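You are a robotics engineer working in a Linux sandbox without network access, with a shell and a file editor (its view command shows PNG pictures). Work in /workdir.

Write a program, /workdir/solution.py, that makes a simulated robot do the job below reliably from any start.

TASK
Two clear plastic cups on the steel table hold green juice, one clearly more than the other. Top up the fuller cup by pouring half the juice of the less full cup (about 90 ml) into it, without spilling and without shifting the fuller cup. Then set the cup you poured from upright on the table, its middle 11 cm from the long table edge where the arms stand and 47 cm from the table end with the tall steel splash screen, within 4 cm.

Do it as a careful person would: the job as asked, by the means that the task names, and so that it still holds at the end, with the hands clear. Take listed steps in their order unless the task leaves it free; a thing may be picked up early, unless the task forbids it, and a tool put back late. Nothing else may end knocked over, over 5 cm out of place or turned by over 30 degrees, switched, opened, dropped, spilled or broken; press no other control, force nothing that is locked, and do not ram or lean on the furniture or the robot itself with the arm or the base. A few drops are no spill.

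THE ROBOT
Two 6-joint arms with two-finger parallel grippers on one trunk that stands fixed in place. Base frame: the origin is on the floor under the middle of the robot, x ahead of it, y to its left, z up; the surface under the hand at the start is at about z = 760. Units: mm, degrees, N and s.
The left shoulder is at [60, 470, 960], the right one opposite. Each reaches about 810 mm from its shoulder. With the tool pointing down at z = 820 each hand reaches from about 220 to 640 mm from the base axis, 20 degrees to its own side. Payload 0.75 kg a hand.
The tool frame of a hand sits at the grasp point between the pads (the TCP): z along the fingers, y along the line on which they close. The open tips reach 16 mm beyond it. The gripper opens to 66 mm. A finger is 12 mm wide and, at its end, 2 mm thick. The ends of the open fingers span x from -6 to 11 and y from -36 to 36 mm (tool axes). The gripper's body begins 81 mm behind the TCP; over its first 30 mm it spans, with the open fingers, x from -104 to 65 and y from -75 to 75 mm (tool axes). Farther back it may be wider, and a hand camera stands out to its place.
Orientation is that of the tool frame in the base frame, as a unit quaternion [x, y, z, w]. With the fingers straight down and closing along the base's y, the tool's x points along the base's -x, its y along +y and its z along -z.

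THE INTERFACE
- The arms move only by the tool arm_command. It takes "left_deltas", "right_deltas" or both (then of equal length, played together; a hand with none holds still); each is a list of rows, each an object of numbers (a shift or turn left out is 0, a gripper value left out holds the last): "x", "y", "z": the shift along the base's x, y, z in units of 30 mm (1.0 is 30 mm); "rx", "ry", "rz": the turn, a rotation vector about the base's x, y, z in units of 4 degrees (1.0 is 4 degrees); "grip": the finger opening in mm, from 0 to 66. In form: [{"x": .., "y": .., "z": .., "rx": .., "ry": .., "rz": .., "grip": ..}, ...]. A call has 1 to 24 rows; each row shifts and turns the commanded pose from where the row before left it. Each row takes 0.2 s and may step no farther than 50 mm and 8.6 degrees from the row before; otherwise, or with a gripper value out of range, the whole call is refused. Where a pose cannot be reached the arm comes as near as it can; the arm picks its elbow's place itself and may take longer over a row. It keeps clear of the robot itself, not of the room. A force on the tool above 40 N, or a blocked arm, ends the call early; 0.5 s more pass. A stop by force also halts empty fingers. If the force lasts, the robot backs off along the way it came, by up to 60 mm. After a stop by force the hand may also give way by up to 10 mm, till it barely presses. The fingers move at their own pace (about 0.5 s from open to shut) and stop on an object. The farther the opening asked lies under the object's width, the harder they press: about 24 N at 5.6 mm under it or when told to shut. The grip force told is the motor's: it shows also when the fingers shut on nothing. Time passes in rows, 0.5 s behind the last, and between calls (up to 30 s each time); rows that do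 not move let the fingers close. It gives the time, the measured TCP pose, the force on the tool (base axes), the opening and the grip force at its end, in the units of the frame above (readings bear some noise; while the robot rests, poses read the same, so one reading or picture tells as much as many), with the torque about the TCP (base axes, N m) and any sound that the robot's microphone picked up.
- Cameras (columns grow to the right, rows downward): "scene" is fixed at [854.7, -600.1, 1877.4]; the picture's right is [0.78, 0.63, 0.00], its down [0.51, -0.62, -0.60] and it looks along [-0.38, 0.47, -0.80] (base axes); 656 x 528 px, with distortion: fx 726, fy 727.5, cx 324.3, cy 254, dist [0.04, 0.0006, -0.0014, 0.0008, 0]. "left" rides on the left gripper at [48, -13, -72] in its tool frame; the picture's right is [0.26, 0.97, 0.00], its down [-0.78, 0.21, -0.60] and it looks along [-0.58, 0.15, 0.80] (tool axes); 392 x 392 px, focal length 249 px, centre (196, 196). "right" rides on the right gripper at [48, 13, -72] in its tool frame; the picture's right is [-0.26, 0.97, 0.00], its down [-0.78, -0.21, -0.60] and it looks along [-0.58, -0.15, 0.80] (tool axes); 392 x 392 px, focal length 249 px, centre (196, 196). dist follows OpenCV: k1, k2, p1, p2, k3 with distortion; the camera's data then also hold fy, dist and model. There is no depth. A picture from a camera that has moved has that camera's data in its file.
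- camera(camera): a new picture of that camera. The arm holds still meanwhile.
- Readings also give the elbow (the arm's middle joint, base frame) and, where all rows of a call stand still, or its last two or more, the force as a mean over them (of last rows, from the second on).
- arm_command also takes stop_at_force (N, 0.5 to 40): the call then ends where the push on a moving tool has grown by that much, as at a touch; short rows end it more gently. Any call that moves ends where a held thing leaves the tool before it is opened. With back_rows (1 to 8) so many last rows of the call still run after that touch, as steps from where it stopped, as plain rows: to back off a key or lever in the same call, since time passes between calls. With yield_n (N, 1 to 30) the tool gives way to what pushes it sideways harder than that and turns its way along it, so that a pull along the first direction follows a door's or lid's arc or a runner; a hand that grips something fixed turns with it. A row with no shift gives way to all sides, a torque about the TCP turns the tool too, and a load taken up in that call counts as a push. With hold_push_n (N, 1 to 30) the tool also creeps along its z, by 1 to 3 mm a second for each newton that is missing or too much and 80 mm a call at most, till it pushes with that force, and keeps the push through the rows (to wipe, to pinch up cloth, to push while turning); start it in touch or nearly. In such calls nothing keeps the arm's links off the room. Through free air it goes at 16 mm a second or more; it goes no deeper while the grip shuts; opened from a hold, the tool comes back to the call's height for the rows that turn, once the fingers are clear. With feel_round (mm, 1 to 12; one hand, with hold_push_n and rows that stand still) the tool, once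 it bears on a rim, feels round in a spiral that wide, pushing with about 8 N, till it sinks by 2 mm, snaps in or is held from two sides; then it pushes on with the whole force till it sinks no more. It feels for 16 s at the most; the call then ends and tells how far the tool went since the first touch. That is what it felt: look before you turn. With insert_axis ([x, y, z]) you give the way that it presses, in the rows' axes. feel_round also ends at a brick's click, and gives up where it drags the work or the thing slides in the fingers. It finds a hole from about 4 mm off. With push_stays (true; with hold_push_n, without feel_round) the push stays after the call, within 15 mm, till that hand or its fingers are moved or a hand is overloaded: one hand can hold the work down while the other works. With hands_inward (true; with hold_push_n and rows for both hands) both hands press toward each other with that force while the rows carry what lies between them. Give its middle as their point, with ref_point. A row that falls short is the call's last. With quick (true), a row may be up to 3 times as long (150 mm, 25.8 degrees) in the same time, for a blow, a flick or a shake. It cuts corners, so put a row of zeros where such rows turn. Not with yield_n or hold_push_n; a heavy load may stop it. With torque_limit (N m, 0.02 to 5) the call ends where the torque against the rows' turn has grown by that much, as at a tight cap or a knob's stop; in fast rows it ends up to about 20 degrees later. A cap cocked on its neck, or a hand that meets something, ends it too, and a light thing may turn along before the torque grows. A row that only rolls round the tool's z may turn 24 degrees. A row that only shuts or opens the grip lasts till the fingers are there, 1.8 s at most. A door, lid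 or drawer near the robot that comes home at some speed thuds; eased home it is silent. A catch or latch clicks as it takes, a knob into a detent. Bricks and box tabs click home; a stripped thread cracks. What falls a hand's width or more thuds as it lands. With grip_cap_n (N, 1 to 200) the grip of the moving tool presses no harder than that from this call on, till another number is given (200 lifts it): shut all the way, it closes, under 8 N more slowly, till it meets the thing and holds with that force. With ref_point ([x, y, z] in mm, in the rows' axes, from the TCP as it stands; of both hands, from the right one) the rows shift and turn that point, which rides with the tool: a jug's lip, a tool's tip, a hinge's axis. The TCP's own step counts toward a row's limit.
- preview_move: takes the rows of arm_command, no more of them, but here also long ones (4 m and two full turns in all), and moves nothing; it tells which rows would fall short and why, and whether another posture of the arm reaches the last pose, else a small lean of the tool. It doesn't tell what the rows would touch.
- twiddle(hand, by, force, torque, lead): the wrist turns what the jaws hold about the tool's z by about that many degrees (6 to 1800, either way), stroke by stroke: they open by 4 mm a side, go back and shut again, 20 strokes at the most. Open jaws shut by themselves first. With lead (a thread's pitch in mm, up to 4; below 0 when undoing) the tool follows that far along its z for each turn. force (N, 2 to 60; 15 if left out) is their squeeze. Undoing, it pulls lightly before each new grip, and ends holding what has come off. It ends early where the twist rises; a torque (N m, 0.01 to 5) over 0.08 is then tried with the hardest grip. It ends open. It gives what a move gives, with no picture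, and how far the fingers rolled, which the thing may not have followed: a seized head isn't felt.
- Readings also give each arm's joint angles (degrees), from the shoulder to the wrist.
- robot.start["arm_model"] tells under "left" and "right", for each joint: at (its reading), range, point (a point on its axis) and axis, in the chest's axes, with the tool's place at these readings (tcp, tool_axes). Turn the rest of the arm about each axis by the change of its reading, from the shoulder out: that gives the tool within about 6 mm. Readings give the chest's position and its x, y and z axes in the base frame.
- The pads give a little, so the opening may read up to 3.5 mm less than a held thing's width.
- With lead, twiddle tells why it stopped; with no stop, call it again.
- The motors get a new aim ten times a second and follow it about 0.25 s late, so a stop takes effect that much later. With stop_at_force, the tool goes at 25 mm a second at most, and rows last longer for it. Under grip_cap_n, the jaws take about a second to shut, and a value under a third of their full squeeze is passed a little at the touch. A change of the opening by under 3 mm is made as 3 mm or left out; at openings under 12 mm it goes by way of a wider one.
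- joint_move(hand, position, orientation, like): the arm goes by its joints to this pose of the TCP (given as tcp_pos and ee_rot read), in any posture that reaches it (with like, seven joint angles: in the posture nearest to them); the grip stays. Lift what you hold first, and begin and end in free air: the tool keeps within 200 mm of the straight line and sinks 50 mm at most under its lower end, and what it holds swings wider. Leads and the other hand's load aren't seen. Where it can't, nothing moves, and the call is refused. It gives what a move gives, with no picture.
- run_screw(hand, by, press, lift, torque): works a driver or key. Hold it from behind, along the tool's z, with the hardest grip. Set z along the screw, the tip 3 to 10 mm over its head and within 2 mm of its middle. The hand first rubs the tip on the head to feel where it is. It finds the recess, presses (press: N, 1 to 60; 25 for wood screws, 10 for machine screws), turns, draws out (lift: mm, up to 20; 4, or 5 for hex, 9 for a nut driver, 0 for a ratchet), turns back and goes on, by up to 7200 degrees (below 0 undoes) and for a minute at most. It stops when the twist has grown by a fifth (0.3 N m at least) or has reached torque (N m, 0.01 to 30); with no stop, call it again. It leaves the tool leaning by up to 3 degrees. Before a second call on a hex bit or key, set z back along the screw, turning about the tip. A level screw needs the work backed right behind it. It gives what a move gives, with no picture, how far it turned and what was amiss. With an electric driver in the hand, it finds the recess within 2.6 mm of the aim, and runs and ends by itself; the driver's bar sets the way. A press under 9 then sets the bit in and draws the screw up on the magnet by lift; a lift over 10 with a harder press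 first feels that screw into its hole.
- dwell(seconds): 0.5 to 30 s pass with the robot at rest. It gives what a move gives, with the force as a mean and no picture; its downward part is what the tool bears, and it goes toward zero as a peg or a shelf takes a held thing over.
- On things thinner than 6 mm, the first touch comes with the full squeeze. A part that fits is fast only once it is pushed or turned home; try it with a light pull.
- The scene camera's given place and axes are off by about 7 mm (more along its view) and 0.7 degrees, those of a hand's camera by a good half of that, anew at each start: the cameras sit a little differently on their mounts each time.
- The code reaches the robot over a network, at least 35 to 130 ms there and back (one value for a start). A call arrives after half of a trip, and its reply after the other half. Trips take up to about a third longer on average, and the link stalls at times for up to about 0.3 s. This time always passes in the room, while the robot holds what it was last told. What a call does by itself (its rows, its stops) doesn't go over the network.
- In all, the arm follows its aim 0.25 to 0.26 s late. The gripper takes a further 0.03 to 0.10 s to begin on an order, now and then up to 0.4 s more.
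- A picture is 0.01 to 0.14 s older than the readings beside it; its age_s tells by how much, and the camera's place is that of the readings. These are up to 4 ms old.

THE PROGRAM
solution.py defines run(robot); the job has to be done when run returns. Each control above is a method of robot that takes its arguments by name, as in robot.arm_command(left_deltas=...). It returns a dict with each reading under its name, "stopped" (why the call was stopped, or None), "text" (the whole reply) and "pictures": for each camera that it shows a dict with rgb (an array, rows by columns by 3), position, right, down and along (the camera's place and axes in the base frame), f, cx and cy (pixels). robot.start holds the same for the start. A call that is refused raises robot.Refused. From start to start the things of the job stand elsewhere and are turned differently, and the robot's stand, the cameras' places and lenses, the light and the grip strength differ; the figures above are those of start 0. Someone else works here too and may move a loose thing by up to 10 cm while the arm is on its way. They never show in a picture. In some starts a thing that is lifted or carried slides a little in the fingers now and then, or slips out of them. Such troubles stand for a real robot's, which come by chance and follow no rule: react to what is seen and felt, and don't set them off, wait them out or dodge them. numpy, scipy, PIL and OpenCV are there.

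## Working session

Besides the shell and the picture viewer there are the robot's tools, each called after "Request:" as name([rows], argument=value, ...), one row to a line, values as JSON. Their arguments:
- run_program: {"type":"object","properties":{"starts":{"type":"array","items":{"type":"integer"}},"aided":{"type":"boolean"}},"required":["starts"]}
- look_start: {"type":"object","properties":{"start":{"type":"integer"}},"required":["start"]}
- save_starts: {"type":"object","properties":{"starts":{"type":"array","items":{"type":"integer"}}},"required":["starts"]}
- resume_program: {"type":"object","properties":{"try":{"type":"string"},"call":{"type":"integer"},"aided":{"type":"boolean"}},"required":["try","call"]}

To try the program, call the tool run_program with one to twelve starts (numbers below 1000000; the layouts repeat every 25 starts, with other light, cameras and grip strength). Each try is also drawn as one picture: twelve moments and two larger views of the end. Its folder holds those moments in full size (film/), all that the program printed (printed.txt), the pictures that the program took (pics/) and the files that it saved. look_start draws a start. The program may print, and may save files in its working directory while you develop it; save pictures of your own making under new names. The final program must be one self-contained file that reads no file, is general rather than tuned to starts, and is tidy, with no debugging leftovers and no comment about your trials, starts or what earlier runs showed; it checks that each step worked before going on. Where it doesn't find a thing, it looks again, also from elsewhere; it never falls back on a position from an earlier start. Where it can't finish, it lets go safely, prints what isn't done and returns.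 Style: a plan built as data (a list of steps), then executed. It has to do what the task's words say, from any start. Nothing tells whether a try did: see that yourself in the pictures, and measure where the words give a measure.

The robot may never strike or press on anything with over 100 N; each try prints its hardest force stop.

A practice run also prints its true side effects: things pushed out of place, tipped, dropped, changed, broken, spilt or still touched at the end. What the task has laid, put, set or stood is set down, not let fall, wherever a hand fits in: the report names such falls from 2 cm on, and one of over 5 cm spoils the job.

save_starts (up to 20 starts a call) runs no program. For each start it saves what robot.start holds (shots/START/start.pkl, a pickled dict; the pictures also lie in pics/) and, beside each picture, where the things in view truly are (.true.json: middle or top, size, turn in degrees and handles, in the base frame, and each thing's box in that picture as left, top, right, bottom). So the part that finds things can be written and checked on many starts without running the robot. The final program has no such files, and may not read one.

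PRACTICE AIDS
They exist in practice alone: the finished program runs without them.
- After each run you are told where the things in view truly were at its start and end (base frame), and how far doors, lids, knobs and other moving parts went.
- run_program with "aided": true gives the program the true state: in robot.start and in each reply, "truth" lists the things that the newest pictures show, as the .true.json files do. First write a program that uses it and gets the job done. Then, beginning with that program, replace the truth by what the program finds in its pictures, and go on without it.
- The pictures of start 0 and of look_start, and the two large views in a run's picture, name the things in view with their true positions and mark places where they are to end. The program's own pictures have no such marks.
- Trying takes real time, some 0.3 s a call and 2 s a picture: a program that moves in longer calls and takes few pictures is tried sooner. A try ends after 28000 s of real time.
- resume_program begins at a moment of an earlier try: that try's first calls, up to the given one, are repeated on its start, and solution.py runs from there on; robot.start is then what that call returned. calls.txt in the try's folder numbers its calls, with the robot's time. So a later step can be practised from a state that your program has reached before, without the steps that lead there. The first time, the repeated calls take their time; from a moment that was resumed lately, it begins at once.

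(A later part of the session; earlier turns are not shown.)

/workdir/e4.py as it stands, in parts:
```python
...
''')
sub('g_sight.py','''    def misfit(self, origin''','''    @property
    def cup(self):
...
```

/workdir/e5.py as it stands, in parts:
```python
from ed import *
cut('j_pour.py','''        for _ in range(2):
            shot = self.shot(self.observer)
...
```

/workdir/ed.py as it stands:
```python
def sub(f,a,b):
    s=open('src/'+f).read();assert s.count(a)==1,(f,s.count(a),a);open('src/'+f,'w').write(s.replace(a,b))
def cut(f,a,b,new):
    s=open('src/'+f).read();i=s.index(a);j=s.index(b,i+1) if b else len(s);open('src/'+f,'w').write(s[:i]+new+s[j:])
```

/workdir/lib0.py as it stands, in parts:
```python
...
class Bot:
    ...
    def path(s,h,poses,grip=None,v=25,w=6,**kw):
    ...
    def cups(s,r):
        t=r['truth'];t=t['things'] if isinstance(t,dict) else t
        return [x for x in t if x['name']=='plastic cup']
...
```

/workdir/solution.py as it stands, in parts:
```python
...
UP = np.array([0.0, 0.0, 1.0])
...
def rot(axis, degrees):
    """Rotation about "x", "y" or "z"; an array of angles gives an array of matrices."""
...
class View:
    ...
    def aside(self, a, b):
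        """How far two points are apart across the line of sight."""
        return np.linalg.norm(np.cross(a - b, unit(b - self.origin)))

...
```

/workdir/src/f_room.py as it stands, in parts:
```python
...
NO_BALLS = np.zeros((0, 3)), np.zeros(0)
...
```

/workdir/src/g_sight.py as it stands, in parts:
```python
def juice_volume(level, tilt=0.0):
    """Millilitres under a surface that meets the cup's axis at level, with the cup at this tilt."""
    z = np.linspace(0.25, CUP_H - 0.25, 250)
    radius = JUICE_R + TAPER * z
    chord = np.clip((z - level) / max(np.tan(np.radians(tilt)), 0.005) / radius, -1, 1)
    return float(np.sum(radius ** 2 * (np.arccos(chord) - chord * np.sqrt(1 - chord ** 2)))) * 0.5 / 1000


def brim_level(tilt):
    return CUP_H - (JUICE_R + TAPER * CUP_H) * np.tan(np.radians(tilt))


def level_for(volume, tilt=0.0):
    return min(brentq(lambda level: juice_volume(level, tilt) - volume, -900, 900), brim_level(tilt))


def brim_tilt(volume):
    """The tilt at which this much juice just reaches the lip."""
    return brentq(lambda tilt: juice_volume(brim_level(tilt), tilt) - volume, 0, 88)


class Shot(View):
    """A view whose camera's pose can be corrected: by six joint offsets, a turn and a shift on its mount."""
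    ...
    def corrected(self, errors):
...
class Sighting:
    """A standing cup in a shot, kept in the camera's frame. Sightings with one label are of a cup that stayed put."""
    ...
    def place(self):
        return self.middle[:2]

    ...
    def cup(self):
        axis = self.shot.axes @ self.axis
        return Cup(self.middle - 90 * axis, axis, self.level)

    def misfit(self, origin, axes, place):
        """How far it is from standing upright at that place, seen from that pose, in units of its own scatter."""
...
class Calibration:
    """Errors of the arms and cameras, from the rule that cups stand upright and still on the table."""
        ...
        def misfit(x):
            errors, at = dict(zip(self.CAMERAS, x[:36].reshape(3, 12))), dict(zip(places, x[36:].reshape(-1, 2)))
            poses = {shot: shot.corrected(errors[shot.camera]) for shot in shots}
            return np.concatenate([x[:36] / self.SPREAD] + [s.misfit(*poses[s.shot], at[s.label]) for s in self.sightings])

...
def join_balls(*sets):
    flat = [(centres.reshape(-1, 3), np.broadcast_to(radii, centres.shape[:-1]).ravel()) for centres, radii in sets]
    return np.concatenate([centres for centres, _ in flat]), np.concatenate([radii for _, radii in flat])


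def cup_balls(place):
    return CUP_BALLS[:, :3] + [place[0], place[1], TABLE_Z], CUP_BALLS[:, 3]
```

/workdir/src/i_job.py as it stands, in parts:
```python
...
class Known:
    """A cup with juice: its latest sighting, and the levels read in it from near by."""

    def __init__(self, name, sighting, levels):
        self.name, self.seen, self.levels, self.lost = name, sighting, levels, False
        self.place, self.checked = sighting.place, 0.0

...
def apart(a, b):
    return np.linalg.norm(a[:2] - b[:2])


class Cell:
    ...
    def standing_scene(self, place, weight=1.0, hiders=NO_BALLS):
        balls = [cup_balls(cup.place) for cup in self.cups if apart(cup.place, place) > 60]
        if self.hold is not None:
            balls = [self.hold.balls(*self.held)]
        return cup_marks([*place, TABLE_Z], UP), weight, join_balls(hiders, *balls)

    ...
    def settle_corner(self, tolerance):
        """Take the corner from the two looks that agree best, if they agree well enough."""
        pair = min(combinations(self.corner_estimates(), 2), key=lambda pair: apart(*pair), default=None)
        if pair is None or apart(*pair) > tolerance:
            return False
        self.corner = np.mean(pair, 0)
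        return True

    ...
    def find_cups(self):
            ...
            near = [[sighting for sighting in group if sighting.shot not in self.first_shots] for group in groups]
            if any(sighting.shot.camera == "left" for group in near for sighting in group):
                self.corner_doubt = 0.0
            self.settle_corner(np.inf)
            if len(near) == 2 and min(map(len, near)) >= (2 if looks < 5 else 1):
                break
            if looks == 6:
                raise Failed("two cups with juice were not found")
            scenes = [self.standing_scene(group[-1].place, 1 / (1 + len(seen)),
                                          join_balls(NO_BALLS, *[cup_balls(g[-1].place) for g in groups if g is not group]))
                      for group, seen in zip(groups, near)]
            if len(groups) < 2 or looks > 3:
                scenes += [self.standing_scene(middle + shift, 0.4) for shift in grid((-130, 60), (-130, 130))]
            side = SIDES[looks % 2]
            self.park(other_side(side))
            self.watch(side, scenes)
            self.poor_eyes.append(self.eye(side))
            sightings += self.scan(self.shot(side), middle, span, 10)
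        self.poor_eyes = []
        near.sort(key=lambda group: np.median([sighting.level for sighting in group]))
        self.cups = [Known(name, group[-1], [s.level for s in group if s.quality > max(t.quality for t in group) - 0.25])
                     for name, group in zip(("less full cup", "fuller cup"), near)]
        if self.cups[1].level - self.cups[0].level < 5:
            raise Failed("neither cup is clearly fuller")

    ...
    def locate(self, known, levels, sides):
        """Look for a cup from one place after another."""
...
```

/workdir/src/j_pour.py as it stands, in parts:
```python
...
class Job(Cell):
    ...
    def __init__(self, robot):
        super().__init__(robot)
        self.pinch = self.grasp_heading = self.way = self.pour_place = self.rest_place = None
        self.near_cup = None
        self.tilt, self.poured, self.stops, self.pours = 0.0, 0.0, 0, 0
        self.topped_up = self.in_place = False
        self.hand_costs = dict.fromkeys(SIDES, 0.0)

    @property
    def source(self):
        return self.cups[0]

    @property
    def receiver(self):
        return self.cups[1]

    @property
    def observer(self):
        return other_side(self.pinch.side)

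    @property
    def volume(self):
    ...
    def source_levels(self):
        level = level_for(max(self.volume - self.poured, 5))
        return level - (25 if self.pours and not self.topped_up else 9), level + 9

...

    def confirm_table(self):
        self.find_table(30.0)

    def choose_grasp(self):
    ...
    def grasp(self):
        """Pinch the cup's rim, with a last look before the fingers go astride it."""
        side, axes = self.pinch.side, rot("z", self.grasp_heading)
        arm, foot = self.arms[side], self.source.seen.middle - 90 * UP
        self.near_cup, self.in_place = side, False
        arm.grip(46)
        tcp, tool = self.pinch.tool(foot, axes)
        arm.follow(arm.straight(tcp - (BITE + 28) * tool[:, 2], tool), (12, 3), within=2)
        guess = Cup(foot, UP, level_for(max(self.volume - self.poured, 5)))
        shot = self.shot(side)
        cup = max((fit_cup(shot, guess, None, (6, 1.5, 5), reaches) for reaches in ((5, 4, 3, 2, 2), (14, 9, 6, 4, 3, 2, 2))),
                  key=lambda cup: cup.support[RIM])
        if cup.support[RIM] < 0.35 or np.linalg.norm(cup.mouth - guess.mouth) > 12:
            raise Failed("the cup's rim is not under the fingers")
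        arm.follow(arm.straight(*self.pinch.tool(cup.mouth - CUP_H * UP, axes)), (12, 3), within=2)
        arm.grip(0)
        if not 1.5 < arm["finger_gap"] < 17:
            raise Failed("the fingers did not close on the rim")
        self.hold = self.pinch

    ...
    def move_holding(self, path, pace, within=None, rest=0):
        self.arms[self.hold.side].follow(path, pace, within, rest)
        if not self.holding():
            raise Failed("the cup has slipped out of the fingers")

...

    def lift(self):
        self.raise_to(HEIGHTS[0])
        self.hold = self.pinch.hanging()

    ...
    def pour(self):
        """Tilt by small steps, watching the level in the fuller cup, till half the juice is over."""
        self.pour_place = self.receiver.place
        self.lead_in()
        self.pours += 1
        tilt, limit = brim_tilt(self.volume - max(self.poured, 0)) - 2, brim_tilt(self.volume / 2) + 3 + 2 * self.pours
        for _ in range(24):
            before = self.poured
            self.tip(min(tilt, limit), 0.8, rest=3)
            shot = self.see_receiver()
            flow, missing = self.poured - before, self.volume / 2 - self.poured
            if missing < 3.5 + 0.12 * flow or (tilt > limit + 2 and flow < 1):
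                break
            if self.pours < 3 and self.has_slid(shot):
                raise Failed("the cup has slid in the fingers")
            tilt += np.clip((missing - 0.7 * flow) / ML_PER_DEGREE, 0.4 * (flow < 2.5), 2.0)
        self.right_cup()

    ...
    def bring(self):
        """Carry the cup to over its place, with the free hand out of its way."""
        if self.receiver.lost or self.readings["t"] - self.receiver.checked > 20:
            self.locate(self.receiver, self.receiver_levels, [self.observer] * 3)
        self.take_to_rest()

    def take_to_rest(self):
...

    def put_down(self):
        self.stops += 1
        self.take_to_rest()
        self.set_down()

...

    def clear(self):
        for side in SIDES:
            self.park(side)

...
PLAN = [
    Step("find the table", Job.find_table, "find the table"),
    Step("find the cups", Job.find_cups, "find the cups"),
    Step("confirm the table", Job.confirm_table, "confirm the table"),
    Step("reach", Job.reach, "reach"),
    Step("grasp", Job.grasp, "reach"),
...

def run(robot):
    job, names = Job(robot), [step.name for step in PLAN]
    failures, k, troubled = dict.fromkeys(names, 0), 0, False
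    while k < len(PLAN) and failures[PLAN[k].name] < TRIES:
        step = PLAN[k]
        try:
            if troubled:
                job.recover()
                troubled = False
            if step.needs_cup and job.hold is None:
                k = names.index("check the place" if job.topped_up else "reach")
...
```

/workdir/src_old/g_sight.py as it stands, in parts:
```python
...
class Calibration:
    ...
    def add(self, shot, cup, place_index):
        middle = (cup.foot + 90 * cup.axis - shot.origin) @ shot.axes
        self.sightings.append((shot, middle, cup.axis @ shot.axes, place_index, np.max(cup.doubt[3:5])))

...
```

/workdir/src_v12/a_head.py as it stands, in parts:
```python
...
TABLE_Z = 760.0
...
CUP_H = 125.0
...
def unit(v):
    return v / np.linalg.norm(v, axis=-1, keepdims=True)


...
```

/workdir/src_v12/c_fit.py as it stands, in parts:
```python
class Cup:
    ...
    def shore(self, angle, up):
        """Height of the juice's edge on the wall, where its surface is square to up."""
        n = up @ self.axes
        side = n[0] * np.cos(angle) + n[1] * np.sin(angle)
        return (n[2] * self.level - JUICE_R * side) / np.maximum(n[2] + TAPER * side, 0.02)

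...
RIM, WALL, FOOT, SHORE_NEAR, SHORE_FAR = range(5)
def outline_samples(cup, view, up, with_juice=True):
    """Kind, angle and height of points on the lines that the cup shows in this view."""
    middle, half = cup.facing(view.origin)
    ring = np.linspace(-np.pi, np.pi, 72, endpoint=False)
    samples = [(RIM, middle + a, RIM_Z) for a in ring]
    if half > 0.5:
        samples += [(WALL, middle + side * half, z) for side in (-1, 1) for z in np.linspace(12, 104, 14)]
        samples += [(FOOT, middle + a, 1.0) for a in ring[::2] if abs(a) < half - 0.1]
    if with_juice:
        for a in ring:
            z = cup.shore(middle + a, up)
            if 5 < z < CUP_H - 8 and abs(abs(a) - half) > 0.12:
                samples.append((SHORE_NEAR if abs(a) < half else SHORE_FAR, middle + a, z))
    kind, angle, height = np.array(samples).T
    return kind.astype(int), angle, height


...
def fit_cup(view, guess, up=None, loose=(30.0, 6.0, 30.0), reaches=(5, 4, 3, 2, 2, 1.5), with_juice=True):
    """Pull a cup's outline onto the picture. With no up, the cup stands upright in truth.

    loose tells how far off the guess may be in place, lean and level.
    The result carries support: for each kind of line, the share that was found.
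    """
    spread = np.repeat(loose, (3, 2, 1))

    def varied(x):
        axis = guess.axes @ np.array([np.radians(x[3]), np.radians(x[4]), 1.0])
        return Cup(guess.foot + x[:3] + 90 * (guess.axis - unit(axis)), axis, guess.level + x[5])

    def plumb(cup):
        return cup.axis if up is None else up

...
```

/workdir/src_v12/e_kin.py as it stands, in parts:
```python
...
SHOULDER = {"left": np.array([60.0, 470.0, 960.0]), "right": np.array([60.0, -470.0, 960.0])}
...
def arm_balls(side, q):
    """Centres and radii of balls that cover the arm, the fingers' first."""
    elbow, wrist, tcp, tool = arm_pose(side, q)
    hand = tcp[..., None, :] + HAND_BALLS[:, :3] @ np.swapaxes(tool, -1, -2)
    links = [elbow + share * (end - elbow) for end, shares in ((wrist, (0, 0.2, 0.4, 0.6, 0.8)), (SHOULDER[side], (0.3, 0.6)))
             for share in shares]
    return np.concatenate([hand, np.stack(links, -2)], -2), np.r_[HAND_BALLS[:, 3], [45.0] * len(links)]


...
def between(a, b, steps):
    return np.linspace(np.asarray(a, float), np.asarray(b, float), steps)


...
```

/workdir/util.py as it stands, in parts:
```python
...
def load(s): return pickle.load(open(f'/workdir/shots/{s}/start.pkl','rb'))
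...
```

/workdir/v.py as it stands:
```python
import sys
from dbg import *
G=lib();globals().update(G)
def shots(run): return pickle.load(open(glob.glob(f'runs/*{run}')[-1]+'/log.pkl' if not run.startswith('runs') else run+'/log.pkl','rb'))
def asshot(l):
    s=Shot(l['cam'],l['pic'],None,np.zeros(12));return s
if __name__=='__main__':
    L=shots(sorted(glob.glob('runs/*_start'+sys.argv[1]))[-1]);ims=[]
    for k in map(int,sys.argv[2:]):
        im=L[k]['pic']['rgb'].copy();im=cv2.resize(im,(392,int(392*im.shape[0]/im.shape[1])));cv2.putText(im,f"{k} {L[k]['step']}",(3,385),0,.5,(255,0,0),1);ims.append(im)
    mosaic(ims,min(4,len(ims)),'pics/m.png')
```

```bash
cd /workdir; cat > t19.py <<'E'
from v import *
from multiprocessing import Pool
D=pickle.load(open('calib.pkl','rb'))
def mk(meta):
    s=Shot.__new__(Shot);s.camera,s.joints,s.told,s.step=meta;s.origin,s.axes=s.told;return s
def solve(rays,S,joint,sig=2.5,SP=Calibration.SPREAD):
    sh={}
    def shot(m): return sh.setdefault((m[0],tuple(m[2][0].round(1))),mk(m))
    G=[]
    for m,i,o,a,d,q in S:
        g=Sighting.__new__(Sighting);g.shot,g.label,g.offset,g.axis,g.doubt=shot(m),i,o,a,d;G.append(g)
    Rr=[(shot(m),o) for m,o in rays];pl={g.label:g.place for g in G};C=Calibration.CAMERAS
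    def hit(s,o,e):
        org,ax=s.corrected(e[s.camera]);r=ax@o;return (org+r*(TABLE_Z-org[2])/r[2])[:2]
    def f(x):
        e=dict(zip(C,x[:36].reshape(3,12)));at=dict(zip(pl,x[38:].reshape(-1,2)));P={s:s.corrected(e[s.camera]) for s in sh.values()}
        out=[x[:36]/SP]+[g.misfit(*P[g.shot],at[g.label]) for g in G]
        for s,o in Rr:
            org,ax=P[s];r=unit(ax@o);m=np.r_[x[36:38],TABLE_Z]-org;out.append((m-(m@r)*r)/(sig if joint else 1e3))
        return np.concatenate(out)
    z=dict(zip(C,np.zeros((3,12))))
    x=least_squares(f,np.concatenate([np.zeros(36),hit(*Rr[0],z),*pl.values()]),loss='soft_l1',f_scale=2.,max_nfev=20,ftol=1e-4).x
    e=dict(zip(C,x[:36].reshape(3,12)));H=[hit(s,o,e) for s,o in Rr]
    c=x[36:38] if joint else np.mean(min(combinations(H,2),key=lambda p:apart(*p)),0)
    return c,dict(zip(pl,x[38:].reshape(-1,2)))
def one(d):
    n,(A,B,C),rays,S=d;out=[]
    early=[s for s in S if s[0][3] in('','find the cups')]
    for SS,j,sg in((early,0,0),(S,0,0),(early,1,2.5),(S,1,2.5),(S,1,5)):
        c,p=solve(rays,SS,j,sg);out.append([c-C,c-C-(p[0]-A+p[1]-B)/2])
    return out
if __name__=='__main__':
    R=np.array(Pool(2).map(one,[d for d in D if len(d[2])>1]));N=np.linalg.norm(R,axis=-1)
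    for k,n in enumerate(('early','all','early joint','all joint','all joint 5')):
        print(n,'abs mean',R[:,k,0].mean(0),'sd',R[:,k,0].std(0),np.sort(N[:,k,0])[-4:].round(),'| rel mean',R[:,k,1].mean(0),'sd',R[:,k,1].std(0),np.sort(N[:,k,1])[-4:].round())
E
time python3 t19.py
```

```text
early abs mean [ 2.69 -0.83] sd [3.46 5.12] [12. 15. 15. 18.] | rel mean [ 3.42 -1.9 ] sd [3.54 4.74] [13. 14. 15. 16.]
all abs mean [ 2.28 -0.7 ] sd [4.76 4.29] [13. 14. 15. 16.] | rel mean [ 3.11 -1.72] sd [3.86 3.97] [10. 11. 12. 14.]
early joint abs mean [1.68 1.11] sd [4.14 5.48] [13. 14. 16. 17.] | rel mean [2.2  0.41] sd [4.01 5.1 ] [11. 12. 14. 15.]
all joint abs mean [2.41 0.63] sd [4.8  4.74] [11. 13. 13. 18.] | rel mean [2.77 0.04] sd [4.17 4.69] [11. 12. 12. 16.]
all joint 5 abs mean [1.95 1.09] sd [4.49 8.99] [11. 11. 15. 62.] | rel mean [2.56 0.07] sd [3.87 8.95] [11. 11. 15. 60.]
real	4m28.015s
user	8m48.206s
sys	0m0.350s
```

```bash
cd /workdir; cat > e6.py <<'E'
from ed import *
s=open('src/a_head.py').read()
open('src/a_head.py','w').write('''"""Pour half of the less full cup into the fuller one, and set the cup down at its place.

The hands' cameras find the table's corner and the two cups, by fitting a model of the cup to the pictures. The same
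sightings calibrate the soft arms. One hand pinches the rim of the less full cup and tilts it by small steps, while
the other hand's camera reads the level in the fuller cup. PLAN, at the end, lists the steps.

Units are millimetres, degrees and millilitres, in the base frame unless said otherwise.
"""
'''+s)
sub('j_pour.py','''        if self.receiver.lost or self.readings["t"] - self.receiver.checked > 20:
            self.locate(self.receiver, self.receiver_levels, [self.observer] * 3)
''','''        if self.receiver.lost or self.readings["t"] - self.receiver.checked > 20:
            self.locate(self.receiver, self.receiver_levels, [self.observer] * 3)
        self.settle_corner(np.inf)
''')
sub('g_sight.py','''def level_for(volume, tilt=0.0):
    return min(''','''def level_for(volume, tilt=0.0):
    volume = np.clip(volume, 5, juice_volume(CUP_H) - 5)
    return min(''')
sub('g_sight.py','juice_volume(brim_level(tilt), tilt) - volume, 0, 88)','juice_volume(brim_level(tilt), tilt) - max(volume, 5), 0, 88)')
s=open('src/j_pour.py').read()
s=s.replace('level_for(max(self.volume - self.poured, 5)','level_for(self.remainder').replace('brim_tilt(self.volume - max(self.poured, 0))','brim_tilt(self.remainder)')
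s=s.replace('''    @property
    def source_levels''','''    @property
    def remainder(self):
        return self.volume - max(self.poured, 0)

    @property
    def source_levels''')
open('src/j_pour.py','w').write(s)
E
python3 e6.py; cat src/*.py > /tmp/f.py; python3 -m pyflakes /tmp/f.py 2>&1 | head; awk 'length>120{print FILENAME":"FNR": "$0}' src/*.py; python3 - <<'E'
import ast,re
s=open('/tmp/f.py').read();t=ast.parse(s)
names=set()
for n in ast.walk(t):
    if isinstance(n,(ast.FunctionDef,ast.ClassDef)): names.add(n.name)
    if isinstance(n,ast.Name) and isinstance(n.ctx,ast.Store): names.add(n.id)
    if isinstance(n,ast.Attribute) and isinstance(n.ctx,ast.Store): names.add(n.attr)
    if isinstance(n,ast.alias): names.add((n.asname or n.name))
    if isinstance(n,ast.arg): names.add(n.arg)
print([n for n in names if len(re.findall(r'\b'+n+r'\b',s))<2])
for w in('with_juice','rest=','least','whole','step=','keep_clear'): print(w,len(re.findall(w,s)))
E
grep -n "with_juice" src/*.py
```

```text
python3.13: No module named pyflakes
src/d_find.py:51:     """Fit a standing cup again from nearer, farther and higher, where lines may have been mistaken, and keep the best."""
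src/d_find.py:92:         if all(np.linalg.norm(cup.mouth - other.mouth) > 70 and view.aside(cup.mouth, other.mouth) > 25 for other in kept):
src/e_kin.py:54:     links = [elbow + share * (end - elbow) for end, shares in ((wrist, (0, 0.2, 0.4, 0.6, 0.8)), (SHOULDER[side], (0.3, 0.6)))
src/f_room.py:82:         """The same hold with the lip so many degrees from opposite the pinch, and how far that turns the cup's frame."""
src/f_room.py:130:     lip = np.array([target[0], target[1], TABLE_Z + CUP_H]) + over[..., None] * UP - back[..., None] * rot("z", heading)[..., 0]
src/g_sight.py:103:             return np.concatenate([x[:36] / self.SPREAD] + [s.misfit(*poses[s.shot], at[s.label]) for s in self.sightings])
src/g_sight.py:130:     return (v > 106) & (u < 134 - 0.5 * np.maximum(v - 155, 0)) | (u > 254 + 0.13 * (v - 170)) & (v > 148 + 0.3 * (u - 260))
src/g_sight.py:145:     return seen & ~np.any((across < hiders[1] ** 2) & (along > 0) & (along < np.linalg.norm(rays, axis=-1)[..., None]), -1)
src/i_job.py:198:                                           join_balls(NO_BALLS, *[cup_balls(g[-1].place) for g in groups if g is not group]))
src/i_job.py:209:         self.cups = [Known(name, group[-1], [s.level for s in group if s.quality > max(t.quality for t in group) - 0.25])
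src/j_pour.py:79:             plan = plan_grasp(self.source.place, place, self.receiver.place, self.blocks, plan_next, least_room, self.hand_costs)
src/j_pour.py:113:         cup = max((fit_cup(shot, guess, None, (6, 1.5, 5), reaches) for reaches in ((5, 4, 3, 2, 2), (14, 9, 6, 4, 3, 2, 2))),
src/j_pour.py:153:         self.move_holding(path + between(self.arms[self.hold.side].joints - path[0], np.zeros(6), len(path)), (14, 4), 4)
src/j_pour.py:313:             print(f"the less full cup seems to have lost {lost:.0f} ml, the fuller one to have gained {self.poured:.0f}")
['__getitem__']
with_juice 4
rest= 7
least 20
whole 1
step= 2
keep_clear 6
src/c_fit.py:33:def outline_samples(cup, view, up, with_juice=True):
src/c_fit.py:41:    if with_juice:
src/c_fit.py:88:def fit_cup(view, guess, up=None, loose=(30.0, 6.0, 30.0), reaches=(5, 4, 3, 2, 2, 1.5), with_juice=True):
src/c_fit.py:106:        samples = outline_samples(cup, view, plumb(cup), with_juice)
```

```bash
cd /workdir; cat > e7.py <<'E'
from ed import *
sub('c_fit.py','def outline_samples(cup, view, up, with_juice=True):','def outline_samples(cup, view, up):')
cut('c_fit.py','    if with_juice:','    kind, angle, height = np.array(samples).T','''    for a in ring:
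        z = cup.shore(middle + a, up)
        if 5 < z < CUP_H - 8 and abs(abs(a) - half) > 0.12:
            samples.append((SHORE_NEAR if abs(a) < half else SHORE_FAR, middle + a, z))
''')
sub('c_fit.py',', with_juice=True):','):')
sub('c_fit.py',', plumb(cup), with_juice)',', plumb(cup))')
sub('c_fit.py','''    The result carries support: for each kind of line, the share that was found.
''','''    The result carries support (for each kind of line, the share that was found), apart (the share of its
    surroundings that shows no juice) and doubt (the scatter of place, lean and level).
''')
sub('d_find.py','"""Fit a standing cup again from nearer, farther and higher, where lines may have been mistaken, and keep the best."""','"""Fit a standing cup again from nearer, farther and higher, as lines may be mistaken, and keep the best."""')
sub('d_find.py','''> 70 and view.aside(cup.mouth, other.mouth) > 25 for other in kept):''','''> 70 and view.aside(cup.mouth, other.mouth) > 25
               for other in kept):''')
cut('e_kin.py','    links = [elbow','    return np.concatenate([hand','''    links = [elbow + share * (wrist - elbow) for share in (0, 0.2, 0.4, 0.6, 0.8)]
    links += [elbow + share * (SHOULDER[side] - elbow) for share in (0.3, 0.6)]
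''')
sub('f_room.py','''"""The same hold with the lip so many degrees from opposite the pinch, and how far that turns the cup's frame."""''','''"""The same hold with the lip so many degrees from opposite the pinch, and the turn of the cup's frame."""''')
sub('f_room.py','''    lip = np.array([target[0], target[1], TABLE_Z + CUP_H]) + over[..., None] * UP - back[..., None] * rot("z", heading)[..., 0]
''','''    mouth = np.array([target[0], target[1], TABLE_Z + CUP_H])
    lip = mouth + over[..., None] * UP - back[..., None] * rot("z", heading)[..., 0]
''')
sub('g_sight.py','''            return np.concatenate([x[:36] / self.SPREAD] + [s.misfit(*poses[s.shot], at[s.label]) for s in self.sightings])
''','''            misses = [sighting.misfit(*poses[sighting.shot], at[sighting.label]) for sighting in self.sightings]
            return np.concatenate([x[:36] / self.SPREAD, *misses])
''')
sub('g_sight.py','''    return (v > 106) & (u < 134 - 0.5 * np.maximum(v - 155, 0)) | (u > 254 + 0.13 * (v - 170)) & (v > 148 + 0.3 * (u - 260))
''','''    near_finger = (v > 106) & (u < 134 - 0.5 * np.maximum(v - 155, 0))
    far_finger = (u > 254 + 0.13 * (v - 170)) & (v > 148 + 0.3 * (u - 260))
    return near_finger | far_finger
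''')
sub('g_sight.py','''    return seen & ~np.any((across < hiders[1] ** 2) & (along > 0) & (along < np.linalg.norm(rays, axis=-1)[..., None]), -1)
''','''    in_front = (along > 0) & (along < np.linalg.norm(rays, axis=-1)[..., None])
    return seen & ~np.any(in_front & (across < hiders[1] ** 2), -1)
''')
cut('i_job.py','            scenes = [self.standing_scene(group[-1].place, 1 / (1','            if len(groups) < 2 or','''            scenes = []
            for group, seen in zip(groups, near):
                hiders = join_balls(NO_BALLS, *[cup_balls(other[-1].place) for other in groups if other is not group])
                scenes.append(self.standing_scene(group[-1].place, 1 / (1 + len(seen)), hiders))
''')
cut('i_job.py','        self.cups = [Known(name, group[-1]','        if self.cups[1].level','''        self.cups = [Known(name, group) for name, group in zip(("less full cup", "fuller cup"), near)]
''')
cut('i_job.py','    def __init__(self, name, sighting, levels):','    @property\n    def level','''    def __init__(self, name, sightings):
        best = max(sighting.quality for sighting in sightings)
        self.levels = [sighting.level for sighting in sightings if sighting.quality > best - 0.25]
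        self.name, self.seen, self.place = name, sightings[-1], sightings[-1].place
        self.lost, self.checked = False, 0.0

''')
sub('j_pour.py','''self.receiver.place, self.blocks, plan_next, least_room, self.hand_costs)''','''self.receiver.place, self.blocks,
                              plan_next, least_room, self.hand_costs)''')
cut('j_pour.py','        cup = max((fit_cup(shot, guess, None, (6','        if cup.support[RIM] < 0.35','''        fits = [fit_cup(shot, guess, None, (6, 1.5, 5), reaches)
                for reaches in ((5, 4, 3, 2, 2), (14, 9, 6, 4, 3, 2, 2))]
        cup = max(fits, key=lambda cup: cup.support[RIM])
''')
sub('j_pour.py','''        self.move_holding(path + between(self.arms[self.hold.side].joints - path[0], np.zeros(6), len(path)), (14, 4), 4)
''','''        path += between(self.arms[self.hold.side].joints - path[0], np.zeros(6), len(path))
        self.move_holding(path, (14, 4), within=4)
''')
sub('j_pour.py','''f"the less full cup seems to have lost {lost:.0f} ml, the fuller one to have gained {self.poured:.0f}"''','''f"the one cup seems to have lost {lost:.0f} ml, the other to have gained {self.poured:.0f} ml"''')
sub('j_pour.py','''    def lift(self):
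''','''    def lift(self):
        """Lift the cup just clear of the table, so that it has not far to fall if it slips."""
''')
sub('j_pour.py','''    def confirm_table(self):
''','''    def confirm_table(self):
        """With the arms calibrated, two looks at the corner have to agree closely."""
''')
sub('j_pour.py','''    def put_down(self):
''','''    def put_down(self):
        """Stand the cup on the table before its time, to take it anew or to give up."""
''')
sub('j_pour.py','''    def clear(self):
''','''    def clear(self):
        """Take both hands back from the table."""
''')
sub('j_pour.py','''def run(robot):
''','''def run(robot):
    """Go through the plan. A failed step is tried again a few times before the job is wound up."""
''')
E
python3 e7.py; awk 'length>120{print FILENAME":"FNR": "$0}' src/*.py; cat src/*.py > solution.py; python3 -c "import solution"; wc -l solution.py; grep -n "print(\|open(\|truth" solution.py; rm -rf src_v13; cp -r src src_v13
```

```text
1747 solution.py
220:    """Pull a cup's outline onto the picture. With no up, the cup stands upright in truth.
1567:            print(f"the one cup seems to have lost {lost:.0f} ml, the other to have gained {self.poured:.0f} ml")
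1733:            print(f"{step.name}: {trouble}")
1742:            print(f"winding up: {trouble}")
1743:        print("not done: " + ", ".join(names[k:]))
1745:        print(f"poured {job.poured:.0f} ml of {job.volume:.0f} ml")
1747:        print(f"the cup stands {apart(job.source.place, job.corner + GOAL):.0f} mm from its place")
```

```bash
cd /workdir; sed -i 's/With no up, the cup stands upright in truth\./With no up, the juice lies square to the cup'"'"'s axis./' src/c_fit.py; cat src/*.py > solution.py; python3 -c "import solution"; grep -n "With no up" solution.py; md5sum solution.py
```

```text
220:    """Pull a cup's outline onto the picture. With no up, the juice lies square to the cup's axis.
3416f6e1fce5910e7e66df60b76a0901  solution.py
```

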